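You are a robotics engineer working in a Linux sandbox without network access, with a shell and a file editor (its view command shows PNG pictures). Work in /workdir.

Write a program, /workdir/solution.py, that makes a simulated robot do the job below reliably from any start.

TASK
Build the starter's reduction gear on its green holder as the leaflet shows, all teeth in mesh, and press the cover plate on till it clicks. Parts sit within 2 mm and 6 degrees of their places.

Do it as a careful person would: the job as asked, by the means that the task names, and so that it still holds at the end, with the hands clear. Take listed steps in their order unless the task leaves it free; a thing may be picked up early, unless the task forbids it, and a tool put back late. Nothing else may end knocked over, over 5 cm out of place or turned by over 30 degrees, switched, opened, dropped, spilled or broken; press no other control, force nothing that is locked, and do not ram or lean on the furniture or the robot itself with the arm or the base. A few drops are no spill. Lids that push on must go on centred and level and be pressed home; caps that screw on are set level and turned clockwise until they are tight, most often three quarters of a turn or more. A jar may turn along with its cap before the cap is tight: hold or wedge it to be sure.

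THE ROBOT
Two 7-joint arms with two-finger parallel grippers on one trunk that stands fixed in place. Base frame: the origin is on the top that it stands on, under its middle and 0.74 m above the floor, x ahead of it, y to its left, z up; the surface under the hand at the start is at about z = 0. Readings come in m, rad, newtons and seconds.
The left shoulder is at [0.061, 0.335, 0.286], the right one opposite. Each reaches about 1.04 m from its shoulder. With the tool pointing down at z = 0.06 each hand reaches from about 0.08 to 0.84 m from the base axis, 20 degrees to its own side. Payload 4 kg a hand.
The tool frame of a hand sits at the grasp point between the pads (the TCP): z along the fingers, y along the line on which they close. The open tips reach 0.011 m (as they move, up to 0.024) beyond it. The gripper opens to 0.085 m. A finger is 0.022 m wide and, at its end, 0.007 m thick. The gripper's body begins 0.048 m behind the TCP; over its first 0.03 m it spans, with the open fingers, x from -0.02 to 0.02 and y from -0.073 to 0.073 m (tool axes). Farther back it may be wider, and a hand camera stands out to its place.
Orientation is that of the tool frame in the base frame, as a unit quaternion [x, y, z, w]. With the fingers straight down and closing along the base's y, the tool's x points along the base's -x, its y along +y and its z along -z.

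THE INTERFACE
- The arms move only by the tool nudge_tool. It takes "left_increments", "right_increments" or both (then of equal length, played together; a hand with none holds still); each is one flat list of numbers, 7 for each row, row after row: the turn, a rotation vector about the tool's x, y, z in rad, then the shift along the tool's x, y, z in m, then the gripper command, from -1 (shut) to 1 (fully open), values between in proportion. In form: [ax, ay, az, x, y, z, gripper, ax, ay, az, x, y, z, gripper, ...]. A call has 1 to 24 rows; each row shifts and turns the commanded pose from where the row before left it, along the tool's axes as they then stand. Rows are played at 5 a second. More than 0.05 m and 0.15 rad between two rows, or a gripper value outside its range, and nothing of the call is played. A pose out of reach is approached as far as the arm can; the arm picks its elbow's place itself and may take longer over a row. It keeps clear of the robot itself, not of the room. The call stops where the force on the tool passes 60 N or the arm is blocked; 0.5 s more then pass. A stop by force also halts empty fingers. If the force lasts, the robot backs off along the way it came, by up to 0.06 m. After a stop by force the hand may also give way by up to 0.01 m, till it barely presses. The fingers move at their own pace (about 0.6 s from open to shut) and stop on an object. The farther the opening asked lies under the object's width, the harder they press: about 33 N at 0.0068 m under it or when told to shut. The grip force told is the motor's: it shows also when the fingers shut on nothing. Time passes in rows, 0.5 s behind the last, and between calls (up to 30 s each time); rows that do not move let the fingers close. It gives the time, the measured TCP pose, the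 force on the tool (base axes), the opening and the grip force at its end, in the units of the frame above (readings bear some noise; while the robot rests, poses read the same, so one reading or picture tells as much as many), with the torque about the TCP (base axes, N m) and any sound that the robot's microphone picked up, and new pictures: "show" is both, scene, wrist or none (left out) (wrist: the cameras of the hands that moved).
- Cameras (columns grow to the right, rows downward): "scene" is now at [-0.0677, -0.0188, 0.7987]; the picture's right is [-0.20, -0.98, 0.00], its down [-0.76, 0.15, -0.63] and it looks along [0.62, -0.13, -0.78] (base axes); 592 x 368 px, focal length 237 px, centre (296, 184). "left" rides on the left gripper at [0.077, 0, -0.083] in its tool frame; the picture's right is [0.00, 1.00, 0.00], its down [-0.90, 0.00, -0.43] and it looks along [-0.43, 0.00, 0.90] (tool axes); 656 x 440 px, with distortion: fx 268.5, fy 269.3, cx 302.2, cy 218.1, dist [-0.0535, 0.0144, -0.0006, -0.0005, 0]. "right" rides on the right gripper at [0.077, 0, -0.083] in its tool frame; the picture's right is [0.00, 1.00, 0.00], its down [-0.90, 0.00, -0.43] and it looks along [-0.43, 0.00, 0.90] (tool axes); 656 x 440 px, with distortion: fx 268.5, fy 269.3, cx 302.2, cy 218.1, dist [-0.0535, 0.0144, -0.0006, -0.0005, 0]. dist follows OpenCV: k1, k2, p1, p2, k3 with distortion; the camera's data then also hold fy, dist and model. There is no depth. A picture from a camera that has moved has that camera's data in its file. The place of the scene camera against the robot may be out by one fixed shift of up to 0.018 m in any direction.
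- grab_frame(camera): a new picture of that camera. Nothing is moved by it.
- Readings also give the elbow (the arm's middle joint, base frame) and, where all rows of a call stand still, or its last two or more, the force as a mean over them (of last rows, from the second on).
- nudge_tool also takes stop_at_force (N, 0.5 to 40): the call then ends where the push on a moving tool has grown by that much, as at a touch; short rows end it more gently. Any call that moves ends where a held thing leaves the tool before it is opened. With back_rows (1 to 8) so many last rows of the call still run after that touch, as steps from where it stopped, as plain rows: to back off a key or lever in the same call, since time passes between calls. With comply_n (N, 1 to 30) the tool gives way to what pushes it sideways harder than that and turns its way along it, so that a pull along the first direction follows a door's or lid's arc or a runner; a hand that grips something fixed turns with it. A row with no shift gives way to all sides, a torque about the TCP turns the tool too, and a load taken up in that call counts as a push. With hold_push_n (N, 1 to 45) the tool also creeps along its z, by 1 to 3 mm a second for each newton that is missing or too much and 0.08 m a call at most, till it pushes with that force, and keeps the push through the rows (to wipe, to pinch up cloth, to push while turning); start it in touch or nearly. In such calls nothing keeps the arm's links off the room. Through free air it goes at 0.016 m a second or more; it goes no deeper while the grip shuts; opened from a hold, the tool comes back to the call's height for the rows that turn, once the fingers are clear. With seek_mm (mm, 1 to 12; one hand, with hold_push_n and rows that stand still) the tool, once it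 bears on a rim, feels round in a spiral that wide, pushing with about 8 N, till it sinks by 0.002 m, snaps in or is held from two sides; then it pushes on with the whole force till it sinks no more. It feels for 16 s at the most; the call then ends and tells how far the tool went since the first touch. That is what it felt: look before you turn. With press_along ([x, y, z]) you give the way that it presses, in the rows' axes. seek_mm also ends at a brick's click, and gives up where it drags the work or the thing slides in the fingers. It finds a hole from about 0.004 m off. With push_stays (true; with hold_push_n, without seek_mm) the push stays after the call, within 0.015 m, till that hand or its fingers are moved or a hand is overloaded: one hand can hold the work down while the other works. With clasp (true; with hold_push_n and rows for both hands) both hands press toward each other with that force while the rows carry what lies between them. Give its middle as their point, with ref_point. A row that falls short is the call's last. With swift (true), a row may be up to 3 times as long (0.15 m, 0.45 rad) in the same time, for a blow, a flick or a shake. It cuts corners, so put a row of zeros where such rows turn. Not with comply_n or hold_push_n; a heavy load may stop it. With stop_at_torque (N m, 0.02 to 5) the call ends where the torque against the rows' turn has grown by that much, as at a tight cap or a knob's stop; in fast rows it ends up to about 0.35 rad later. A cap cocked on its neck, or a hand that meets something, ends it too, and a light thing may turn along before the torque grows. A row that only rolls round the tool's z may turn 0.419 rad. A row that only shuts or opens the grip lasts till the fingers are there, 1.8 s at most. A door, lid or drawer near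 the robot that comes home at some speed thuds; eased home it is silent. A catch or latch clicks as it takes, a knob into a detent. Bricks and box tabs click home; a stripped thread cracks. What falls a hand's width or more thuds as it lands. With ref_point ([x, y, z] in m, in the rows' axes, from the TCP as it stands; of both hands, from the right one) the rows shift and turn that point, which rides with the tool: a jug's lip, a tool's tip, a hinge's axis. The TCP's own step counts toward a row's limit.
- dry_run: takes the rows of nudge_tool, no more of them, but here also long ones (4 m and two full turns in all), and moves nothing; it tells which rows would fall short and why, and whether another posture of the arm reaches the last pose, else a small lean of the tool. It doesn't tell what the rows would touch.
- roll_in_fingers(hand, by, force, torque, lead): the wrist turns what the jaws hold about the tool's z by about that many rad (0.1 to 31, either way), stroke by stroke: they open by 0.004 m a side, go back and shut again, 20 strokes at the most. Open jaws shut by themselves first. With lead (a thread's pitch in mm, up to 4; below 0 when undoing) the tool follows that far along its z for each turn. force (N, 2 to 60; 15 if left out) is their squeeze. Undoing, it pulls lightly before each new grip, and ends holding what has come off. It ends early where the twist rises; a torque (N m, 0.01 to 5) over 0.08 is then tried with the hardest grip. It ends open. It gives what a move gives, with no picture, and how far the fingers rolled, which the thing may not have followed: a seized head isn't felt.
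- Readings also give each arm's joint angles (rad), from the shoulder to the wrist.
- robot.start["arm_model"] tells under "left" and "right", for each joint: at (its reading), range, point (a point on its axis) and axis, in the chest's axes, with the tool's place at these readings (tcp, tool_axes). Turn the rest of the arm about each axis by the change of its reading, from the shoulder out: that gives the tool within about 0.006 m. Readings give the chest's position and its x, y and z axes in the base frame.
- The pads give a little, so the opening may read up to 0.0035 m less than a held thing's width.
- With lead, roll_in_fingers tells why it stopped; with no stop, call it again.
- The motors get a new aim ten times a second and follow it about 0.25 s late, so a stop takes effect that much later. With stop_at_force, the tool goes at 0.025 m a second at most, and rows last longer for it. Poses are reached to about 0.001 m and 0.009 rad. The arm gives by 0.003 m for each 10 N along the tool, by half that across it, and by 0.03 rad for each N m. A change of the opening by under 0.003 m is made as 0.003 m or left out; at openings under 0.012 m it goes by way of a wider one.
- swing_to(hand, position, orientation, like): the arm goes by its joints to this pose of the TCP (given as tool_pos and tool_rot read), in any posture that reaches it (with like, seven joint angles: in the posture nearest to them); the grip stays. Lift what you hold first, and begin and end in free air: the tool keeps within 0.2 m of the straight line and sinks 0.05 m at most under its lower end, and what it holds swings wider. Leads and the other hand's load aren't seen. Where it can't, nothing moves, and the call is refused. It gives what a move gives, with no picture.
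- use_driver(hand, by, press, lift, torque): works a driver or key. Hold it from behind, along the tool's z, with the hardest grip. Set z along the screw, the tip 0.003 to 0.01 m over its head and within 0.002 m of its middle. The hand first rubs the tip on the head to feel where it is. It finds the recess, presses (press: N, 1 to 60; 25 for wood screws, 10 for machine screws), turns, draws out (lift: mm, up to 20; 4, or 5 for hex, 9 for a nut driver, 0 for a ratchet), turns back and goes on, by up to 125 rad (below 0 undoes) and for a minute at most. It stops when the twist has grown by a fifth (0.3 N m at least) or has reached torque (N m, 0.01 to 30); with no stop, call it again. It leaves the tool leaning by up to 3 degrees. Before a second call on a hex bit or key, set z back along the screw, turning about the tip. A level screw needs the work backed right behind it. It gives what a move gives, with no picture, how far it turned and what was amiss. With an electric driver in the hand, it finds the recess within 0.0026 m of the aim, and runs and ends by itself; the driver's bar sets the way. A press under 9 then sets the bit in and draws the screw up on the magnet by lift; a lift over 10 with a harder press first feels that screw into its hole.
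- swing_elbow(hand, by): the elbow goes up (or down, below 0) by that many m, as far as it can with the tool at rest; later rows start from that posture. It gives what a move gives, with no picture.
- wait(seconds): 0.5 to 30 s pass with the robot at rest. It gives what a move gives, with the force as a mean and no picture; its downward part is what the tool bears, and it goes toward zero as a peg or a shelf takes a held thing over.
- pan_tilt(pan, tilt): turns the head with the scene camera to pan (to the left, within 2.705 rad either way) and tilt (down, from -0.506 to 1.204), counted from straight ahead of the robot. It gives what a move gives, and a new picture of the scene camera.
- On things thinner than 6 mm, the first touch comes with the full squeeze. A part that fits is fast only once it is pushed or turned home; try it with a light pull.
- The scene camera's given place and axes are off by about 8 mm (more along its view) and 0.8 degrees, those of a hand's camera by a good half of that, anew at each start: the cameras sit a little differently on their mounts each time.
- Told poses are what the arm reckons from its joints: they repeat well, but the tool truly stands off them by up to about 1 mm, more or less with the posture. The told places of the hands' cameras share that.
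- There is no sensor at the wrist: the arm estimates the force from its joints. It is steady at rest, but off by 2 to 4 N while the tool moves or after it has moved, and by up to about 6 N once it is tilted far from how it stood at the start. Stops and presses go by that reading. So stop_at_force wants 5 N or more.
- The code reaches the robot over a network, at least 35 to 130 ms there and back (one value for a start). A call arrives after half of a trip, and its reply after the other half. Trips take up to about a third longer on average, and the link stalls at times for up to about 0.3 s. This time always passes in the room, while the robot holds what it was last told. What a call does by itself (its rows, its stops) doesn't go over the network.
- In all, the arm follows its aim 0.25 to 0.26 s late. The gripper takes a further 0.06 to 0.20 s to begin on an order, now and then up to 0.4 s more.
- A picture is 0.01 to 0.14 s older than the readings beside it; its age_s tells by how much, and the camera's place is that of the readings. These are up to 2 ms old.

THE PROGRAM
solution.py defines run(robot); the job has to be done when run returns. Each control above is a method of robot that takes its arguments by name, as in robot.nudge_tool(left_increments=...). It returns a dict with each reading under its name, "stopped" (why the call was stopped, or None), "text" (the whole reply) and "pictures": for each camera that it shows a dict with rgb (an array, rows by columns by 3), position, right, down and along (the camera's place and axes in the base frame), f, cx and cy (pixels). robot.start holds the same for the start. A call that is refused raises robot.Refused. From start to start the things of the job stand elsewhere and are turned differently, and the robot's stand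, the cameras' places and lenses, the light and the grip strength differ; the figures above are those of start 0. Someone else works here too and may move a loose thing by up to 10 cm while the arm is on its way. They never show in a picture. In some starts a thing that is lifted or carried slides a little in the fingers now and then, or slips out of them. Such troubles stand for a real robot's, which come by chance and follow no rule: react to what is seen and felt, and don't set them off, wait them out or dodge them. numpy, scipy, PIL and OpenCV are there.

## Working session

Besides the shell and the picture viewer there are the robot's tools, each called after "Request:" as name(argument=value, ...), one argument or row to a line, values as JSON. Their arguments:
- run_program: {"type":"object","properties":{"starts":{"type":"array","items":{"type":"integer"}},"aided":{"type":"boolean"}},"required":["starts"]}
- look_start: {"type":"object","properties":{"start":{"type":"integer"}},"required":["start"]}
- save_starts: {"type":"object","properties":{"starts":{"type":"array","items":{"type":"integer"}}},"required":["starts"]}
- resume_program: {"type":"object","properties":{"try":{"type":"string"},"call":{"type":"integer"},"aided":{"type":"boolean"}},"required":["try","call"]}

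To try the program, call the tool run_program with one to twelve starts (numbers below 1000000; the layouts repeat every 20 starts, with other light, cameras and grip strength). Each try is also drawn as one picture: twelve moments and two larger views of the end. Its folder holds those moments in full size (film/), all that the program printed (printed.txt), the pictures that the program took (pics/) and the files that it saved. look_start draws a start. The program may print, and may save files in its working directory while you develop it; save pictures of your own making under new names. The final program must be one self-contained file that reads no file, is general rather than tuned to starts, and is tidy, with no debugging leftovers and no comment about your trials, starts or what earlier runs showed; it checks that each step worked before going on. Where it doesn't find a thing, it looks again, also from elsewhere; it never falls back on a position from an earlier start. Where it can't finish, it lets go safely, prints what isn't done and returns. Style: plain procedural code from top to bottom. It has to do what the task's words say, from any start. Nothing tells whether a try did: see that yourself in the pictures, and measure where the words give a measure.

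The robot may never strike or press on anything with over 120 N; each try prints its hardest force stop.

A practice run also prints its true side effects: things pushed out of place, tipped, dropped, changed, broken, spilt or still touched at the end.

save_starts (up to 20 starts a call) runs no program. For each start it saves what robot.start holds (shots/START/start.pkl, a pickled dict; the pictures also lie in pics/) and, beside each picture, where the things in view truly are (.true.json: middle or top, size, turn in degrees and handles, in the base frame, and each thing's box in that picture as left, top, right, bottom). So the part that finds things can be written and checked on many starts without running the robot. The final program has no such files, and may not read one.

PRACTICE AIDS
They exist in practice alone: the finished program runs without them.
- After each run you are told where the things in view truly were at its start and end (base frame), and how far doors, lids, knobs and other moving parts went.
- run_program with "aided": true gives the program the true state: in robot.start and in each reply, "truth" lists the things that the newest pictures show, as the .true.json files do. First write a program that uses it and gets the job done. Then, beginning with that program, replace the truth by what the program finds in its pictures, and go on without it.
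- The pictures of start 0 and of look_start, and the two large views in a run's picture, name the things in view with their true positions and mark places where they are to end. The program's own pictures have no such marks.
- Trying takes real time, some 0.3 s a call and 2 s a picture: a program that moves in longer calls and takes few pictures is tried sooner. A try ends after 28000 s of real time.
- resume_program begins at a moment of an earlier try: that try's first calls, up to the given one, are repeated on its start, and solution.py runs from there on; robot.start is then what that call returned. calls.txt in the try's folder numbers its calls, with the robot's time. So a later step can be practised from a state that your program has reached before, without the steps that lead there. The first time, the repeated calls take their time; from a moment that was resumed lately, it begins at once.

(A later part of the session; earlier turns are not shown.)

```bash
cd /workdir; ls; wc -l src/*.py
```

```text
ba.py
base0.py
build.sh
cal0.pkl
cal1_0.02.pkl
cal1_1e-06.pkl
chk.py
cs.py
dev
drops.pkl
dv.py
e.py
ed1.py
ed2.py
ed3.py
ed4.py
ev.sh
ex
lay.py
lg.sh
lib.py
located.pkl
located_all.pkl
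located_none.pkl
m1.py
m2.py
m3.py
m4.py
m5.py
m6.py
m7.py
mk.sh
mod.py
o1.txt
o2.txt
off.py
pics
pr.sh
resume.txt
rs.py
rs.sh
runs
seed.txt
sheet.py
shots
solution.py
src
src_029
src_032
start0
stop.txt
sub.py
t1.py
t10.py
t11.py
t12.py
t13.py
t14.py
t15.py
t16.py
t17.py
t18.py
t2.py
t20.py
t21.py
t22.py
t23.py
t24.py
t25.py
t26.py
t27.py
t28.py
t29.py
t3.py
t30.py
t31.py
t32.py
t33.py
t34.py
t4.py
t5.py
t6.py
t7.py
t8.py
t9.py
tab.py
xb.py
xv.py
   26 src/10_head.py
  146 src/15_shapes.py
  153 src/17_parts.py
  154 src/20_motion.py
  179 src/30_vision.py
  106 src/35_room.py
   50 src/40_holder.py
  181 src/45_search.py
  143 src/47_askew.py
  127 src/50_survey.py
  249 src/60_pick.py
  180 src/70_seat.py
   27 src/90_run.py
 1721 total
```

```bash
cd /workdir; cat src/10_head.py src/15_shapes.py src/17_parts.py src/20_motion.py
```

```text
"""Builds the starter's reduction gear on its green holder and presses the cover plate on.

Lengths are in mm and angles in rad. A hand's pose is (x, y, z, yaw, pitch, roll); at zero
angles the fingers point down and close along y, and the camera rides on the -x side.
"""
import functools
import itertools
import math

import cv2
import numpy as np
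from scipy.optimize import least_squares
from scipy.spatial.transform import Rotation

TURN = 2 * math.pi
HANDS = ('left', 'right')
SIDE = {'left': 1, 'right': -1}
OTHER = {'left': 'right', 'right': 'left'}
SHOULDER = {'left': np.array([61.0, 335.0]), 'right': np.array([61.0, -335.0])}
FINGERS_DOWN = np.diag([-1.0, 1.0, -1.0])
OPEN = 85.0
SKY = 135.0  # everything on the table but the leaflet is lower than this

state = {}


# ---------------------------------------------------------------- shapes
# An outline is a list of points on visible edges, each with the edge's direction.

def polar(radius, angle):
    return radius * np.array([math.cos(angle), math.sin(angle)])


def nearest(angle, to, period=TURN):
    return angle + period * round((to - angle) / period)


def arc(radius, z, count, centre=(0, 0), start=0.0, end=TURN):
    a = start + (np.arange(count) + 0.5) / count * (end - start)
    return np.c_[centre[0] + radius * np.cos(a), centre[1] + radius * np.sin(a), np.full(count, z),
                 -np.sin(a), np.cos(a), np.zeros(count)]


def spokes(radius, z, count):
    return arc(radius, z, count)[:, [0, 1, 2, 4, 3, 5]] * [1, 1, 1, 1, -1, 1]


def edge(a, b, count):
    a, b = np.array(a, float), np.array(b, float)
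    share = (np.arange(count)[:, None] + 0.5) / count
    return np.c_[a + share * (b - a), np.tile((b - a) / np.linalg.norm(b - a), (count, 1))]


def oblong(x0, x1, half, z, count, corner):
    return np.vstack([edge((x, corner - half, z), (x, half - corner, z), count) for x in (x0, x1)]
                     + [edge((x0 + corner, y, z), (x1 - corner, y, z), count) for y in (-half, half)])


def frame(place):
    """The matrix of a shift by (x, y, z) and a turn by (yaw, pitch, roll); left out angles are zero."""
    matrix = np.eye(4)
    matrix[:3, :3] = Rotation.from_euler('ZYX', np.r_[place[3:], 0, 0, 0][:3]).as_matrix()
    matrix[:3, 3] = place[:3]
    return matrix


def place_of(matrix):
    return np.r_[matrix[:3, 3], Rotation.from_matrix(matrix[:3, :3]).as_euler('ZYX')]


def moved(points, matrix):
    return points @ matrix[:3, :3].T + matrix[:3, 3]


def placed(outline, place):
    matrix = frame(place)
    return np.c_[moved(outline[:, :3], matrix), outline[:, 3:] @ matrix[:3, :3].T]


def turned(outline, yaw):
    return placed(outline, [0, 0, 0, yaw])


def walls(outline, bottom=0, step=6):
    """Points on the upright faces that go down from the outline."""
    return np.array([(x, y, z) for x, y, top in outline[:, :3]
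                     for z in np.linspace(bottom, top, math.ceil((top - bottom) / step) + 1)])


def mirrored(*pieces):
    outline = np.vstack(pieces)
    return np.vstack([outline, outline * [1, -1, 1, 1, -1, 1]])


def threefold(*pieces):
    return np.vstack([turned(np.vstack(pieces), k * TURN / 3) for k in range(3)])


# A solid is a list of tubes and boxes. A tube's corners are in (radius, nothing, height).

def tube(inner, outer, low, high, centre=(0, 0), teeth=None):
    return {'round': True, 'corners': np.array([[inner, -1, low], [outer, 1, high]]), 'place': (*centre, 0), 'teeth': teeth}


def box(low, high, yaw=0.0):
    return {'round': False, 'corners': np.array([low, high]), 'place': (0, 0, 0, yaw)}


def inside(solid, points):
    within = False
    for piece in solid:
        own = moved(points, np.linalg.inv(frame(piece['place'])))
        if piece['round']:
            own[..., 0], own[..., 1] = np.hypot(own[..., 0], own[..., 1]), 0
        within = within | ((own >= piece['corners'][0]) & (own <= piece['corners'][1])).all(axis=-1)
    return within


def filled(solid, step=7):
    """Points all through the solid."""
    points = []
    for piece in solid:
        xs, ys, zs = (np.linspace(a, b, math.ceil((b - a) / step) + 1) for a, b in piece['corners'].T)
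        if piece['round']:
            own = np.vstack([arc(radius, z, math.ceil(TURN * radius / (2.2 if z == zs[-1] else step)))[:, :3]
                             for radius in xs for z in zs])
        else:
            own = np.array([(x, y, z) for x in xs for y in ys for z in zs])
        points.append(moved(own, frame(piece['place'])))
    return np.vstack(points)


def sharp_edges(solid, step):
    """The outline of all the solid's edges, without the seams between its pieces, and of its teeth."""
    lines, teeth = [], []
    for piece in solid:
        (x0, y0, z0), (x1, y1, z1) = piece['corners']
        if piece['round']:
            own = [arc(radius, z, math.ceil(TURN * radius / step)) for radius in {x0, x1} - {piece['teeth']} for z in (z0, z1)]
            for radius in {x0, x1} & {piece['teeth']}:
                count, out = math.ceil(2.5 * radius / step), 1 if radius == x1 else -1
                teeth += [spokes(radius - 1.3 * out, z, count) for z in (z0, z1)]
                teeth += [edge((x, y, z0), (x, y, z1), 2) for x, y in arc(radius, 0, count)[:, :2]]
        else:
            corners = [np.array([x, y, z]) for x in (x0, x1) for y in (y0, y1) for z in (z0, z1)]
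            own = [edge(a, b, math.ceil(max(b - a) / step)) for a, b in itertools.combinations(corners, 2)
                   if np.count_nonzero(b - a) == 1]
        lines.append(placed(np.vstack(own), piece['place']))
    lines = np.vstack(lines)
    u = np.cross(lines[:, 3:], [0.3, 0.5, 0.8])
    v = np.cross(lines[:, 3:], u)
    buried = sum(inside(solid, lines[:, :3] + x * u + y * v) for x, y in arc(0.3, 0, 8)[:, :2])
    return np.vstack([lines[buried % 4 > 0], *teeth])


def gripper_boxes(width):
    """Boxes (low corner, high corner) round the fingers, their links, the camera and the wrist, in tool axes."""
    tip, half = tip_reach(width), width / 2
    return np.array([[[-11.5, half, tip - 38], [11.5, half + 8, tip]],
                     [[-11.5, -half - 8, tip - 38], [11.5, -half, tip]],
                     [[-20, -half - 32, tip - 60], [20, half + 32, tip - 38]],
                     [[-20, -73, -100], [20, 73, tip - 60]],
                     [[-57, -45, -175], [100, 45, -82]],
                     [[-60, -60, -330], [60, 60, -175]]])


HOLDER = np.vstack([oblong(-50, 75, 60, 6, 16, 4), arc(30, 62, 48), arc(16.25, 60.3, 32)])
FINGERS = mirrored(edge((-11, 42.8, -21), (-11, 42.8, 7), 10), edge((-8, 42.8, 12.1), (8, 42.8, 12.1), 8),
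                   edge((11, 44.25, -24), (11, 44.25, 8), 10), edge((11, 49.44, -24), (11, 49.44, 8), 10),
                   edge((11, 45.2, -25.5), (11, 48.4, -25.5), 5), edge((11, 45.2, 8.5), (11, 48.4, 8.5), 5))


# ---------------------------------------------------------------- the parts
# A tint is a range of (warmth, greenness, lightness), each counted from that of the table.

ANY = (-99.0, -99.0, -99.0), (99.0, 99.0, 99.0)
GREY = (-0.8, -0.1, -0.25), (-0.17, 0.08, 2.0)
DARK = (-0.8, -0.1, -3.0), (-0.08, 0.08, -0.2)
METAL = DARK[0], GREY[1]
BROWN = (0.08, -0.02, -0.6), (0.9, 0.14, 1.0)
WOOD = (-0.14, -0.06, -1.2), (0.4, 0.09, 0.7)
PLAIN = (-0.12, -0.04, -0.5), (0.17, 0.04, 0.5)
GREEN = (-1.6, 0.15, -2.5), (-0.1, 1.2, 0.8)
YELLOW = (-0.35, 0.07, -0.2), (0.9, 0.35, 2.0)

POCKET = mirrored(edge((47.3, 0, 44), (47.3, 6.6, 44), 3), edge((51.05, 0, 44), (51.05, 9, 44), 4),
                  edge((39.6, 8.3, 44), (46.3, 8.3, 44), 3), edge((42, 12.14, 44), (49, 12.14, 44), 4),
                  arc(42.05, 44, 12, start=0.33, end=TURN / 6), arc(35.4, 44, 12, start=0.16, end=TURN / 6))
CASE_RIM = turned(threefold(POCKET), TURN / 2)
EAR = np.vstack([arc(3.8, 22, 14, (56, 0)), arc(9, 22, 16, (56, 0), -1.3, 1.3),
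                 mirrored(edge((49, 10.8, 22), (58, 8.8, 22), 6))])
RING = threefold(mirrored(arc(35, 14, 14, start=0.14, end=TURN / 6), edge((36, 3, 14), (45, 3, 14), 7),
                          edge((46, 0, 14), (46, 2, 14), 2)))
BUSH = np.vstack([arc(5.5, 11.5, 28), arc(3.2, 12, 16)])
BLOCK = np.vstack([oblong(-64.5, 64.5, 29.5, 63, 50, 3), arc(7, 63, 25, (40, 0)), arc(7, 63, 25, (-40, 0))])
PIN = arc(2.4, 80, 12, (18.75, 0))
THIRDS = np.arange(3) * TURN / 3

# The parts, in the axes in which they stand at the start.
SOLID = {'case': [tube(35.4, 42, 16, 44), tube(7, 42, 16, 22), tube(11, 16, 0, 17), box((40, -9.5, 16), (64, 9.5, 22)),
                  *(box((40, -12, 16), (51, 12, 44), yaw + TURN / 2) for yaw in THIRDS)],
         'carrier': [tube(0, 6, 0, 61), tube(0, 26, 60, 66), *(tube(0, 3, 65, 80, polar(18.75, yaw)) for yaw in THIRDS)],
         'damper': [box((-4, -8, 0), (4, 8, 4)), box((-4, 3, 0), (4, 8, 14)), box((-4, -8, 0), (4, -3, 14))],
         'ring': [tube(28.9, 35, 0, 14, teeth=28.9), *(box((34, -3, 4), (46, 3, 14), yaw) for yaw in THIRDS)],
         'bush': [tube(3, 5.4, 0, 12)],
         'planet': [tube(5.4, 12.3, 0, 12, teeth=12.3)],
         'sun': [tube(0, 3, 59, 64), tube(0, 8.8, 63, 76, teeth=8.8), tube(0, 6, 75, 101)],
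         'cover': [tube(8, 42, 0, 3), tube(8, 16, 0, 13)]}

# Points on and in each thing.
BODY = {**{kind: filled(solid) for kind, solid in SOLID.items()},
        'block': walls(BLOCK[::2]),
        'holder': walls(np.vstack([oblong(-50, 75, 60, 8, 18, 0), arc(30, 62, 30), arc(6, 80, 6, (56, 0))])),
        'leaflet': np.array([(0.7 * z, y, z) for y in range(-220, 221, 11) for z in range(0, 271, 9)]),
        'wall': np.array([(400, y, z) for y in range(-900, 901, 36) for z in range(0, 750, 36)])}

ROBOT = [walls(arc(56, 30, 36, (-8, 0))), walls(arc(40, 700, 20, (-20, 0)), step=15), walls(oblong(0, 74, 26, 98, 8, 0), 70),
         *(walls(arc(46, 330, 24, SHOULDER[hand]), step=15) for hand in HANDS)]

# Edges that a picture of the gear shows only when the part is at home.
MARKS = {'case': CASE_RIM, 'carrier': arc(25.6, 66, 60), 'damper': mirrored(edge((-2.5, 3.6, 13), (2.5, 3.6, 13), 8)),
         'ring': spokes(30, 13.5, 100), 'bush': arc(5.5, 11.5, 28), 'planet': spokes(11, 11.5, 50),
         'sun': arc(5.5, 101, 36), 'cover': arc(16, 13, 40)}

# In the order of the leaflet. count: how many there are; seat: the height of the part's axes when it is home;
# entry: how far above that it first meets the others; drop: how far above it is let go, at the least;
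# lean: how far the hand may lean to put it in; top, tips, press: where, how far open and with which forces
# the fingers press it home.
PARTS = {kind: dict(zip(('count', 'seat', 'entry', 'drop', 'lean', 'top', 'tips', 'press'), row)) for kind, *row in (
    ('case', 1, 48, 18, 1.5, 0.05, 92, 70, (12, 25)),
    ('carrier', 1, 11, 60, 20, 0.95, 77, 0, (15,)),
    ('damper', 3, 78, 14, 4, 0.05, 92, 0, (15,)),
    ('ring', 1, 78, 14, 4, 0.05, 92, 58, (15,)),
    ('bush', 3, 77, 14, 4, 0.05, 91.5, 0, (15,)),
    ('planet', 3, 77, 15, 4, 0.05, 91.5, 0, (15,)),
    ('sun', 1, 14, 13, 5.5, 0.95, 115, 0, (15,)),
    ('cover', 1, 92, 24, 5, 0.05, 105, 18, (15, 25, 35, 45)))}
RIM = 92.0  # the height of the case's rim on the holder


def form(kind, outline, period, tint, level, face, around, grips, origin=(0, 0, 0), tilt=0.0):
    """One way in which a thing rests, in axes that stand level on the table.

    period: the turn after which it looks the same; level, face, around: the height and the radii at which its tint
    is, and is not, to be seen; grips: (x, y, z, yaw, width, bite, roll), where and how wide the fingers take it and how
    far their tips reach beyond; origin: the place of the axes in which it stands; tilt: how far it may lean.
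    """
    return {'kind': kind, 'outline': np.vstack(outline), 'period': period, 'tint': tint, 'level': level, 'face': face,
            'around': around, 'grips': grips, 'origin': origin, 'tilt': tilt}


def all_round(z, width, bite, count=18):
    return [(0, 0, z, k * TURN / count, width, bite, 0) for k in range(count)]


def sides(x, z, width, bite):
    return [(x, 0, z, yaw, width, bite, 0) for yaw in (0, TURN / 2)]


def ends(x, z, width, bite):
    return [(x, 0, z, yaw, width, bite, 0) for yaw in (TURN / 4, -TURN / 4)]


WALL_GRIPS = [(*polar(37.8, k * TURN / 3 + by), 44, k * TURN / 3 + by + side * TURN / 4, 8.0, 11, 0)
              for k in range(3) for by in (-0.3, 0, 0.3) for side in (-1, 1)]
CARRIER_LIES = (-49, 0, 5.7, 0, 1.25)
# A damper with its slot out of sight rests on its head or on an end. A quarter turn lays either of them flat.
BLANK_DAMPER = form('damper', [oblong(-4, 4, 7.5, 15, 8, 0.8)], TURN / 2, DARK, 13, (1, 3), 15,
                    sides(0, 14, 15.2, 6.5) + ends(0, 14, 8.2, 6.5), (0, 0, 14.5, 0, 0, TURN / 2))
FORMS = [
    form('case', [CASE_RIM, EAR, arc(14, 22, 30)], TURN, GREY, 44, (24, 38.5), 70, WALL_GRIPS),
    form('carrier', [arc(25.6, 66, 70), arc(3.3, 66, 12), threefold(PIN)], TURN / 3, GREY, 66, (10, 22), 36,
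         all_round(63, 51.6, 4.5), tilt=0.1),
    form('carrier', [mirrored(edge((-47, 6, 6.3), (2, 6, 22.5), 14)), edge((-49.5, -4, 11), (-49.5, 4, 11), 6),
                     placed(np.vstack([arc(25.7, 60, 24, start=1.4, end=4.9), arc(25.7, 66, 44),
                                       mirrored(edge((0, 26, 60.5), (0, 26, 65.5), 9))]), CARRIER_LIES)],
         TURN, GREY, 22, (1, 4), 62, sides(10.8, 25.6, 51.6, 8), CARRIER_LIES),
    form('damper', [oblong(-4, 4, 8, 14, 8, 0.8)], TURN / 2, DARK, 12, (1, 3), 15,
         ends(0, 14, 8.2, 5.5) + sides(0, 14, 16.2, 5.5)),
    form('damper', [mirrored(edge((-7, 0, 8), (-7, 7, 8), 5), edge((-6, 8, 8), (6, 8, 8), 8),
                             edge((-2, 3, 8), (5, 3, 8), 6), edge((7, 4.5, 8), (7, 7.5, 8), 3),
                             edge((-3, 0, 8), (-3, 2, 8), 2))],
         TURN, DARK, 7, (5.5,), 16, sides(0, 8, 16.2, 5) + ends(0, 8, 14.2, 5), (-7, 0, 4, 0, TURN / 4)),
    BLANK_DAMPER,
    form('ring', [RING], TURN / 3, GREY, 14, (32,), 19, all_round(14, 70.3, 5.5, 6)),
    form('bush', [arc(5.2, 11.5, 28), arc(2.7, 12, 16)], 0, BROWN, 11, (4.4,), 10, all_round(12, 11.0, 4.8)),
    form('bush', [mirrored(edge((-5, 5.2, 5.5), (5, 5.2, 5.5), 10), edge((-6, 0, 10), (-6, 4, 10), 4),
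                           edge((6, 0, 10), (6, 4, 10), 4))],
         TURN / 2, BROWN, 8, (2, 4), 13, sides(1, 8, 11.0, 5) + ends(0, 8, 12.0, 4), (-6, 0, 5.5, 0, TURN / 4)),
    form('planet', [arc(5.25, 12, 36)], 0, GREY, 12, (7.5, 9.5), 18, all_round(12, 24.3, 4.8)),
    form('planet', [mirrored(edge((-4, 12.3, 12.3), (4, 12.3, 12.3), 6), edge((-6, 0, 22), (-6, 10, 19), 9),
                             edge((6, 0, 22), (6, 10, 19), 9))],
         TURN / 2, METAL, 20, (2, 4.5), 19, sides(3, 13, 24.3, 3) + ends(0, 20, 12.0, 5), (-6, 0, 12.3, 0, TURN / 4)),
    form('sun', [arc(4.4, 101, 24), arc(6, 100, 36)], 0, GREY, 101, (2, 4), 15, all_round(101, 11.7, 16)),
    form('sun', [mirrored(edge((-2, 5.4, 8.2), (19, 5.4, 6), 14), edge((-16, 8.3, 9.7), (-5, 8.3, 8.5), 8),
                          edge((-3.2, 0, 16), (-3.2, 6, 14), 4),
                          edge((-16.5, 3.5, 15), (-16.5, 8, 13), 4), edge((21.4, 0, 11), (21.4, 3.5, 10), 4))],
         TURN, METAL, 12, (2, 4), 28, sides(9, 8.5, 11.7, 5) + ends(0.4, 8.5, 42.0, 4), (-79.6, 0, 16.3, 0, 1.675)),
    form('cover', [arc(42, 3, 80), arc(8, 13, 24)], 0, YELLOW, 4, (22, 36), 50, all_round(13, 32.0, 7.5))]
STANDING = {shape['kind']: shape for shape in reversed(FORMS)}


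def across(width, low, high, radius=0):
    strip = np.array([(radius, y * min(width / 6, 4), z) for y in (-1, 0, 1) for z in np.linspace(low, high, 9)])
    return [(moved(strip, frame([0, 0, 0, yaw])), (*polar(1, yaw), 0), width)
            for yaw in np.arange(0, TURN if radius else TURN / 2, TURN / 36)]


def flats(width, way, outline):
    return [(outline[:, :3], way, width)]


# Where a part can be taken in any attitude: points half way between the pads, the line of closing, and the width.
PINCHES = {'case': across(32, 0, 12) + across(8, 34, 44, 37.8),
           'carrier': across(11.7, 25, 45) + across(51.6, 60, 66),
           'damper': flats(8.2, (1, 0, 0), placed(oblong(-7, 7, 8, 0, 6, 0), [0, 0, 7, 0, TURN / 4]))
           + flats(16.2, (0, 1, 0), placed(oblong(-4, 4, 7, 0, 6, 0), [0, 0, 7, 0, 0, TURN / 4]))
           + flats(14.2, (0, 0, 1), oblong(-4, 4, 8, 7, 6, 0)),
           'ring': across(70.3, 0, 14) + across(6.3, 0, 14, 32) + flats(14, (0, 0, 1), arc(34, 7, 36)),
           'bush': across(11, 0, 12) + flats(12, (0, 0, 1), arc(5.5, 6, 24)),
           'planet': across(24.3, 0, 12) + across(7.6, 0, 12, 8.5) + flats(12, (0, 0, 1), arc(12, 6, 24)),
           'sun': across(11.7, 82, 98),
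           'cover': across(32, 4, 13) + across(84, 0, 3)}


# ---------------------------------------------------------------- moving the hands

def pose(x, y, z, yaw=0.0, pitch=0.0, roll=0.0):
    return np.array([x, y, z, yaw, pitch, roll], float)


def axes_of(q):
    return Rotation.from_euler('ZYX', q[3:]).as_matrix() @ FINGERS_DOWN


def raised(q, by):
    return q + pose(0, 0, by)


def at_height(q, z):
    return raised(q, z - q[2])


def tip_reach(width):
    """How far the finger tips stand beyond the grasp point at this opening."""
    return math.sqrt(57.5 ** 2 - (37 - (OPEN - width) / 2) ** 2) - 33


def middle_yaw(hand, xy):
    """The yaw at which the wrist is half way through its range."""
    x, y = xy[:2] - SHOULDER[hand]
    return math.atan2(y, x) + SIDE[hand] * math.pi


def measured(hand):
    """The hand's pose as read, its yaw counted on through whole turns of the wrist."""
    reply = state['reply']
    turn = Rotation.from_quat(reply[hand + '_tool_rot']).as_matrix() @ FINGERS_DOWN
    q = np.r_[np.array(reply[hand + '_tool_pos']) * 1000, Rotation.from_matrix(turn).as_euler('ZYX')]
    q[3] = nearest(q[3], middle_yaw(hand, q) - SIDE[hand] * reply[hand + '_joint angles'][6])
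    return q


def opening(hand):
    return state['reply'][hand + '_width'] * 1000


def is_at(hand, q):
    return (np.abs(measured(hand) - q) < pose(2.5, 2.5, 2.5, 0.03, 0.03, 0.03)).all()


def stations(start, poses, step, turn):
    path = [start]
    for goal in poses:
        way = goal - path[-1]
        count = max(1, math.ceil(max(np.linalg.norm(way[:3]) / step, np.abs(way[3:]).sum() / turn)))
        path += list(np.linspace(path[-1], goal, count + 1)[1:])
    return path


def increments(hand, path):
    grip = float(np.clip(2 * state['width'][hand] / OPEN - 1, -1, 1))
    rows = []
    for a, b in zip(path, path[1:]):
        back = axes_of(a).T
        rows += [*Rotation.from_matrix(back @ axes_of(b)).as_rotvec(), *(back @ (b - a)[:3] / 1000), grip]
    return {hand + '_increments': [float(value) for value in rows]}


def play(hand, path, **options):
    state['reply'] = state['robot'].nudge_tool(**increments(hand, path), **options)
    state['heard'] += ' ' + str(state['reply'].get('heard', ''))
    if not is_at(OTHER[hand], state['aim'][OTHER[hand]]):
        state['aim'][OTHER[hand]] = measured(OTHER[hand])
    return state['reply']['stopped']


def move(hand, poses, step=45.0, show='none', **options):
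    """Takes the hand through the poses and tells whether it came to the last of them."""
    ahead = stations(state['aim'][hand], poses, step, 0.14)[1:]
    retries = 2
    while ahead:
        part, ahead = ahead[:23], ahead[23:]
        stopped = play(hand, [state['aim'][hand], *part, part[-1]], show='none' if ahead else show, **options)
        here = measured(hand)
        miss = here - part[-1]
        if not stopped and is_at(hand, part[-1]):
            state['aim'][hand] = part[-1] + (0.3 if np.abs(miss).max() < 1.3 else 1) * miss
            continue
        state['aim'][hand] = here
        if stopped or not retries:
            return False
        retries -= 1
        passed = int(np.argmin([np.linalg.norm((q - here) * pose(1, 1, 1, 300, 300, 300)) for q in part]))
        ahead = stations(here, part[passed:] + ahead, 45.01, 0.1401)[1:]
    return True


def ease_arm(hand):
    """Undoes what the arm's posture does as the hand moves about: the elbow sinks, or the upper arm turns over."""
    reply, joints = state['reply'], np.array(state['reply'][hand + '_joint angles'])
    unwound = np.r_[joints[:3] * [1, -1, 1] - math.copysign(math.pi, joints[2]) * np.array([1, 0, 1]), joints[3:]]
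    if state['aim'][hand][2] < SKY - 10:
        return
    if abs(joints[2]) > 1.7 and abs(joints[1]) < 0.62 and abs(unwound[0]) < 2.6:
        try:
            state['reply'] = state['robot'].swing_to(hand=hand, position=reply[hand + '_tool_pos'],
                                                     orientation=reply[hand + '_tool_rot'], like=unwound.tolist())
            state['aim'][hand] = measured(hand)
        except state['robot'].Refused:
            return
    elif 0.7 < abs(joints[2]) < 1.7 and joints[1] > 0.15:
        state['reply'] = state['robot'].swing_elbow(hand=hand, by=0.2)


def reachable(hand, poses):
    path = stations(state['aim'][hand], poses, 400.0, 1.6)
    try:
        return 'every row is in reach' in state['robot'].dry_run(**increments(hand, path))['text']
    except state['robot'].Refused:
        return False


def route(hand, start, goal, height):
    """Up to the height, across to above the goal and down to it; round the hand's own shoulder, if that is near."""
    across = np.linspace(at_height(start, max(start[2], height)), at_height(goal, max(goal[2], height)), 7)
    out = across[:, :2] - SHOULDER[hand]
    radius, bearing = np.linalg.norm(out, axis=1), np.arctan2(out[:, 1], out[:, 0])
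    if radius.min() > min(280, radius[0], radius[-1]) - 5:
        return [across[0], across[-1], goal]
    across[:, :2] = SHOULDER[hand] + [polar(*place) for place in np.linspace((radius[0], bearing[0]),
                                                                             (radius[-1], bearing[-1]), 7)]
    return [*across, goal]


def set_fingers(hand, width, show='none'):
    state['width'][hand] = width
    play(hand, [state['aim'][hand]] * 3, show=show)


def trim(hand, goal, tolerance, lead=(0, 0, 0)):
    """Steps the hand about till the point that it leads (in its own axes) reads this close to where it should be."""
    for _ in range(4):
        miss = moved(np.array(lead), frame(goal)) - moved(np.array(lead), frame(measured(hand)))
        if np.hypot(*miss[:2]) < tolerance:
            return
        aim = goal + pose(*(0.3 * miss[:2]), 0)
        move(hand, [raised(aim, 2), aim])


def bear_down(hand, force, slide=0, **options):
    """Pushes straight down with this force, and then slides this far while it pushes."""
    q = state['aim'][hand]
    down = [float(part) for part in axes_of(q).T @ [0, 0, -1]]
    sliding = stations(q, [q + slide], 1.5, 0.14)[1:] if np.any(slide) else []
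    play(hand, [q] * 7 + sliding, hold_push_n=force, press_along=down, **options)
    state['aim'][hand] = measured(hand)
```

```bash
cd /workdir; cat src/30_vision.py src/35_room.py src/40_holder.py
```

```text
# ---------------------------------------------------------------- pictures

def picture(camera):
    """The newest picture of a camera, with the place from which it was taken."""
    view = dict(state['reply']['pictures'][camera], camera=camera)
    u, _, v = np.linalg.svd(np.stack([view['right'], view['down'], view['along']], axis=1))
    view['told'] = u @ v
    view['tones'] = cv2.GaussianBlur(16 * np.sqrt(view['rgb'].astype(np.float32) + 8), (0, 0), 0.6)
    if camera == 'scene':
        view.update(eye=np.array(view['position']) * 1000, axes=view['told'], fy=view['f'], dist=np.zeros(5),
                    clear=np.ones(view['rgb'].shape[:2], np.uint8))
        return view
    view.update(tool=measured(camera), width=opening(camera))
    return tinted(masked(mounted(view, state['mount'].get(camera))))


def mounted(view, mount):
    """The view with the camera's mount (a shift from the grasp point and a small turn) applied."""
    if mount is None:
        mount = np.r_[(np.array(view['position']) * 1000 - view['tool'][:3]) @ view['told'], 0, 0, 0]
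    return dict(view, mount=mount, eye=view['tool'][:3] + view['told'] @ mount[:3],
                axes=view['told'] @ Rotation.from_rotvec(mount[3:]).as_matrix())


def project(view, points):
    q = (points - view['eye']) @ view['axes']
    depth = np.maximum(q[..., 2], 0.45 * np.linalg.norm(q, axis=-1))
    x, y = q[..., 0] / depth, q[..., 1] / depth
    k1, k2, p1, p2, k3 = view['dist']
    r2 = x * x + y * y
    scale = 1 + r2 * (k1 + r2 * (k2 + r2 * k3))
    return np.stack([view['cx'] + view['f'] * (x * scale + 2 * p1 * x * y + p2 * (r2 + 2 * x * x)),
                     view['cy'] + view['fy'] * (y * scale + p1 * (r2 + 2 * y * y) + 2 * p2 * x * y)], axis=-1)


def in_base(outline, tool):
    turn = axes_of(tool)
    return np.c_[outline[:, :3] @ turn.T + tool[:3], outline[:, 3:] @ turn.T]


def silhouette(view, bodies):
    """Marks the pixels that the bodies cover, each given by points and taken as bulging all round."""
    covered = np.zeros(view['rgb'].shape[:2], np.uint8)
    for points in bodies:
        pixels = project(view, points[(points - view['eye']) @ view['axes'][:, 2] > 0])
        if len(pixels):
            cv2.fillConvexPoly(covered, cv2.convexHull(np.round(pixels).astype(np.int32)), 1)
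    return covered


def masked(view):
    """Marks the pixels that the hand's own fingers leave clear."""
    tip, half = tip_reach(view['width']), view['width'] / 2
    blocks = [[(x, side * y, z) for x in (-wide, wide) for y, z in corners] for side in (-1, 1) for wide, corners in (
        (11.5, [(half, tip + 0.5), (half + 8, tip + 0.5), (half, tip - 38), (half + 13, tip - 38)]),
        (20, [(half, tip - 39), (half + 28, tip - 39), (73, -70), (8, -70)]))]
    blocks.append([(x, y, z) for x in (-25, 25) for y in (-38, 38) for z in (-48, -75)])
    bodies = [np.array(block) @ axes_of(view['tool']).T + view['tool'][:3] for block in blocks]
    return dict(view, clear=1 - silhouette(view, bodies))


def sample(image, pixels, how=cv2.INTER_LINEAR):
    pixels = np.asarray(pixels, np.float32)
    if pixels.ndim == 2:
        return sample(image, pixels[None], how)[0]
    return cv2.remap(image, pixels[..., 0], pixels[..., 1], how)


def find_edges(view, outline, reach):
    """For each point of the outline: the nearby edge in the picture, its normal, and how distinct it is."""
    pixels = project(view, outline[:, :3])
    along = project(view, outline[:, :3] + 0.1 * outline[:, 3:]) - pixels
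    along /= np.linalg.norm(along, axis=1, keepdims=True) + 1e-9
    normal = along[:, ::-1] * [1, -1]
    steps = np.arange(-reach - 0.75, reach + 0.8, 0.25)
    across = pixels[:, None] + steps[:, None] * normal[:, None]
    profile = sum(sample(view['tones'], across + shift * along[:, None], cv2.INTER_CUBIC) for shift in (-0.8, 0, 0.8))
    slope = np.linalg.norm(profile[:, 4:] - profile[:, :-4], axis=2) / 3
    steps = steps[3:-3]
    peaks = (slope[:, 1:-1] >= slope[:, 2:]) & (slope[:, 1:-1] > slope[:, :-2])
    best = np.argmax(peaks * slope[:, 1:-1] * np.exp(-(steps / reach) ** 2), axis=1)
    each = np.arange(len(best))
    a, b, c = (slope[each, best + k] for k in range(3))
    offset = steps[best] + 0.25 * np.clip(0.5 * (a - c) / np.minimum(a - 2 * b + c, -1e-6), -1, 1)
    seen = sample(view['clear'], across[:, [0, -1]], cv2.INTER_NEAREST).min(axis=1) > 0
    return pixels + offset[:, None] * normal, normal, seen * peaks[each, best] * np.clip(b / 12, 0, 1), seen


def fit(scene, guess, spread, reaches=(3, 2, 1.5, 1.5)):
    """Adjusts the numbers till the outlines of scene(numbers), pairs of view and outline, lie on edges.

    The spread says how far each number may be from its guess. Gives the numbers, and the share of
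    the outlines in sight that found its edges.
    """
    guess, spread = np.array(guess, float), np.array(spread, float)
    shift = np.zeros(len(guess))

    def misses(shift):
        pairs = scene(guess + shift * spread)
        return np.concatenate([np.sum((project(view, outline[:, :3]) - pixels) * normal, axis=1)
                               for (view, outline), (pixels, normal, _, _) in zip(pairs, found)])

    def softened(shift):
        miss = 4 * weights * misses(shift) / reach
        return np.r_[reach / 4 * np.sign(miss) * np.sqrt(np.log1p(miss * miss)), 0.3 * shift]

    for reach in reaches:
        found = [find_edges(view, outline, reach) for view, outline in scene(guess + shift * spread)]
        weights = np.concatenate([edges[2] for edges in found])
        shift = least_squares(softened, shift, max_nfev=6).x
    in_sight = sum(edges[3].sum() for edges in found)
    return guess + shift * spread, np.sum(weights * np.exp(-misses(shift) ** 2)) / max(in_sight, 0.3 * len(weights))


def overhead(view, centre, half, z, cell, layer='tones'):
    """The level z of the picture as seen from above (x along the rows), and how well each cell is seen."""
    steps = np.arange(-half, half + cell / 2, cell)
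    x, y = np.meshgrid(centre[0] + steps, centre[1] + steps, indexing='ij')
    points = np.stack([x, y, np.full_like(x, z)], axis=-1)
    pixels = project(view, points)
    steep = (view['eye'][2] - z) / np.linalg.norm(points - view['eye'], axis=-1)
    ahead = (points - view['eye']) @ view['axes'][:, 2] > 0.5 * np.linalg.norm(points - view['eye'], axis=-1)
    seen = sample(cv2.erode(view['clear'], np.ones((7, 7), np.uint8), borderValue=0), pixels, cv2.INTER_NEAREST)
    return sample(view[layer], pixels), (seen * ahead * np.maximum(steep - 0.55, 0)).astype(np.float32), points


def tinted(view):
    """Adds each pixel's warmth, greenness and lightness, counted from those of the table about it."""
    red, green, blue = np.moveaxis(2 * np.log(view['tones']), -1, 0)
    tints = np.stack([red - blue, green - (red + blue) / 2, green], axis=-1)
    image, weight, _ = overhead(dict(view, tints=tints), view['eye'], 250, 0, 6, 'tints')
    table = image[(weight > 0) & (image[..., 0] > 0.15) & (image[..., 0] < 0.72) & (image[..., 1] < 0.1)]
    tints -= np.median(table, axis=0) if len(table) else np.float32([0.43, 0.03, 10.4])
    coarse = tints[::4, ::4]
    bare = (np.abs(coarse) < [0.17, 0.04, 0.5]).all(axis=2).astype(np.float32)
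    drift = cv2.GaussianBlur(coarse * bare[..., None], (0, 0), 12) / (cv2.GaussianBlur(bare, (0, 0), 12) + 0.03)[..., None]
    return dict(view, tints=tints - cv2.resize(drift, tints.shape[1::-1]))


def grain(image):
    """Edges as vectors that turn twice as fast as the edge does, of length 1 where it is distinct."""
    gx, gy = (cv2.Sobel(image, cv2.CV_32F, *order, scale=0.125) for order in ((0, 1), (1, 0)))
    xx, yy, xy = (gx * gx).sum(axis=2), (gy * gy).sum(axis=2), (gx * gy).sum(axis=2)
    return np.stack([xx - yy, 2 * xy], axis=-1) / (xx + yy + 25)[..., None]


def stencil(outline, cell):
    """The outline drawn on cells, in three layers: the two of its grain, and the plain count."""
    half = math.ceil(np.abs(outline[:, :2]).max() / cell) + 2
    kernel = np.zeros((2 * half + 1, 2 * half + 1, 3), np.float32)
    where = np.round(outline[:, :2] / cell).astype(int) + half
    tx, ty = outline[:, 3], outline[:, 4]
    np.add.at(kernel, (where[:, 0], where[:, 1]), np.c_[ty * ty - tx * tx, -2 * tx * ty, np.ones(len(outline))])
    return kernel / len(outline)


def match(views, outlines, centre, half, cell):
    """How well the best of the outlines, all on one level, fits at each cell round the centre, and which that is."""
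    total = weights = 0
    for view in views:
        image, weight, points = overhead(view, centre, half, outlines[0][0, 2], cell)
        total, weights = total + grain(image) * weight[..., None], weights + weight
    field = total / np.maximum(weights, 0.05)[..., None]
    scores = [sum(cv2.filter2D(field[..., k], -1, kernel[..., k], borderType=cv2.BORDER_CONSTANT) for k in range(2))
              for kernel in (stencil(outline, cell) for outline in outlines)]
    return np.max(scores, axis=0), np.argmax(scores, axis=0), points


def peak(score):
    return np.unravel_index(np.argmax(score), score.shape)


def best_cells(score, apart, least, count):
    score = score + 0.01 * cv2.blur(score, (5, 5))
    top = score >= cv2.dilate(score, np.ones((2 * apart + 1, 2 * apart + 1), np.uint8))
    cells = np.argwhere(top & (score > least))
    return [tuple(cell) for cell in cells[np.argsort(-score[tuple(cells.T)])[:count]]]


# ---------------------------------------------------------------- keeping clear of things

def surface(thing):
    return moved(BODY[thing['form']['kind']], frame(thing['place']) @ frame(thing['form']['origin']))


def fixtures():
    return ROBOT + [moved(BODY[name], frame(state[name])) for name in ('holder', 'leaflet', 'block') if name in state]


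def obstacles(but=None):
    things = [surface(thing) for thing in state['loose'] + built_things() if thing is not but]
    return np.vstack([*fixtures(), moved(BODY['wall'], frame(state['holder'])), *things])


def hand_points(q, width):
    corners = [(box[i, 0], box[j, 1], box[k, 2]) for box in gripper_boxes(width) for i, j, k in np.ndindex(2, 2, 2)]
    return np.array(corners) @ axes_of(q).T + q[:3]


def room(poses, width, points, load=None, enough=0):
    """The least gap between the points and the hand, with the points of its load, at any of the poses."""
    boxes = gripper_boxes(width)
    if load is not None:
        load = load @ FINGERS_DOWN
        boxes = np.concatenate([boxes, [[load.min(axis=0), load.max(axis=0)]]])
    least = 100.0
    for q in poses:
        near = (points[np.linalg.norm(points[:, :2] - q[:2], axis=1) < 150 + 330 * np.hypot(*q[4:])] - q[:3]) @ axes_of(q)
        gaps = np.maximum(np.maximum(boxes[:, :1] - near, near - boxes[:, 1:]), 0)
        over_table = hand_points(q, width)[:, 2].min() - state['holder'][2]
        least = min(least, np.linalg.norm(gaps, axis=2).min(initial=100), 10 * (over_table - 1))
        if least < enough:
            break
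    return least


def load_points():
    """The held part's surface in the hand's axes, or None."""
    return state['held'] and surface(state['held'])


def wound(hand, q):
    return np.r_[q[:3], nearest(q[3], middle_yaw(hand, q)), q[4:]]


def strain(hand, q):
    """How awkward the pose is for the arm: 0 in the middle of its range, 10 or more beyond it."""
    wrist = q[:3] - 310 * axes_of(q)[:, 2]
    stretch = np.linalg.norm(wrist - np.r_[SHOULDER[hand], 286])
    twist = abs(q[3] - middle_yaw(hand, q))
    if not 225 < stretch < 740 or twist > 3.0:
        return 10.0
    return max(0, 300 - stretch) / 40 + max(0, stretch - 600) / 60 + 2 * max(0, twist - 1.9) + 0.05 * twist


def way_to(hand, goal, height=SKY, then=(), but=None):
    """A free way to the goal at that height: straight, by the holder, or after a step toward the holder. Or None.

    The arm has to reach all of it, and from there the further poses.
    """
    if strain(hand, goal) >= 10:
        return None
    start, points = state['aim'][hand], obstacles(but)
    leave, arrive = (np.r_[state['holder'][:2], max(height, start[2], goal[2]), q[3:]] for q in (start, goal))
    for way in (route(hand, start, goal, height), route(hand, start, leave, SKY) + route(hand, arrive, goal, height),
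                [start] + route(hand, start + pose(*(0.25 * (leave - start)[:2]), 0), goal, height)):
        free = room(stations(way[0], way[1:], 30, 0.3), state['width'][hand], points, load_points()) >= 1
        if free and reachable(hand, way + list(then)):
            return way
    return None


def go(hand, goal, height=SKY, then=(), but=None, show='none'):
    """Takes the hand to the goal if there is a way, and tells whether it came there.

    A hand that finds no way on from close by the robot first goes back as it came.
    """
    ease_arm(hand)
    way, trail = way_to(hand, goal, height, then, but), state['trail'][hand]
    while way is None and trail and state['aim'][hand][0] < 80:
        move(hand, [at_height(q, max(q[2], state['aim'][hand][2])) for q in trail.pop()[::-1]])
        way = way_to(hand, goal, height, then, but)
    if way is None:
        return False
    trail.append(way)
    return move(hand, way, show=show)


def park(hand):
    """Swings the arm as far to its own side as there is room, and tells whether it is out of the way."""
    for turn in np.arange(1.3, -0.9, -0.3):
        for radius, z in ((390, 210), (330, 210), (280, 330)):
            xy = SHOULDER[hand] + polar(radius, state['holder'][3] + SIDE[hand] * turn)
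            if go(hand, pose(*xy, z, middle_yaw(hand, xy) - SIDE[hand] * 1.2), z):
                return True
    return False


def take_turn(hand):
    """Tells whether this arm may work, after getting the other one out of its way."""
    if state['at work'] != hand and park(OTHER[hand]):
        state['at work'] = hand
    return state['at work'] == hand


# ---------------------------------------------------------------- the holder and the cameras' mounts

def spot_holder(view, centre, half):
    """The holder's place (x, y, z, yaw, pitch, roll) in one picture, and how sure that is."""
    image, weight, points = overhead(view, centre, half, 30, 4)
    green = (image[..., 1] - image[..., 0] > 0.06 * image[..., 1]) & (image[..., 1] > image[..., 2]) & (weight > 0)
    amount = cv2.GaussianBlur(green.astype(np.float32), (0, 0), 9)
    if amount.max() < 0.45:
        return None, 0.0
    score, _, points = match([view], [np.vstack([arc(30, 62, 90), arc(17, 62, 50)])], points[peak(amount)], 90, 1.5)
    near, yaws = points[peak(score)], np.arange(0, TURN, 0.04)
    score, best, points = match([view], [turned(oblong(-50, 75, 60, 6, 60, 2), yaw) for yaw in yaws], near, 120, 1.5)
    cell = peak(score * (np.linalg.norm(points[..., :2] - near[:2], axis=-1) < 5))
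    return fit(lambda place: [(view, placed(HOLDER, place))], [*points[cell][:2], 0, yaws[best[cell]], 0, 0],
               [5, 5, 5, 0.05, 0.01, 0.01], (5, 3, 2, 1.5))


def calibrate(hand, views):
    """Finds how the hand's camera sits, from pictures of the holder and of the hand's own fingers."""
    spotted = [(view, *spot_holder(view, state['holder'], 120)) for view in views]
    spotted = [(view, project(view, placed(HOLDER, place)[:, :3])) for view, place, sure in spotted if sure > 0.5]
    if len(spotted) < 4:
        return False
    guess = np.r_[np.mean([view['mount'] for view, _ in spotted], axis=0), state['holder'][:4]]
    spread = np.array([6, 6, 6, 0.012, 0.012, 0.012, 30, 30, 2, 0.1])

    def misses(shift):
        numbers = guess + shift * spread
        points = placed(HOLDER, numbers[6:])[:, :3]
        return np.concatenate([0.2 * (project(mounted(view, numbers[:6]), points) - pixels).ravel()
                               for view, pixels in spotted] + [shift])

    def scene(numbers, fingers):
        pairs, outline = [], placed(HOLDER, numbers[6:])
        for view, _ in spotted:
            view = mounted(view, numbers[:6])
            pairs.append((view, outline))
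            if fingers:
                pairs.append((dict(view, clear=np.ones_like(view['clear'])), in_base(FINGERS, view['tool'])))
        return pairs

    numbers = guess + least_squares(misses, np.zeros(10), loss='soft_l1').x * spread
    numbers, _ = fit(lambda numbers: scene(numbers, False), numbers, spread * [1, 1, 1, 1, 1, 1, 1, 1, 0.01, 1])
    numbers, sure = fit(lambda numbers: scene(numbers, True), numbers, spread, (4, 3, 2, 1.5))
    if sure < 0.5:
        return False
    state['mount'][hand], state['holder seen by'][hand] = numbers[:6], numbers[6:]
    return True
```

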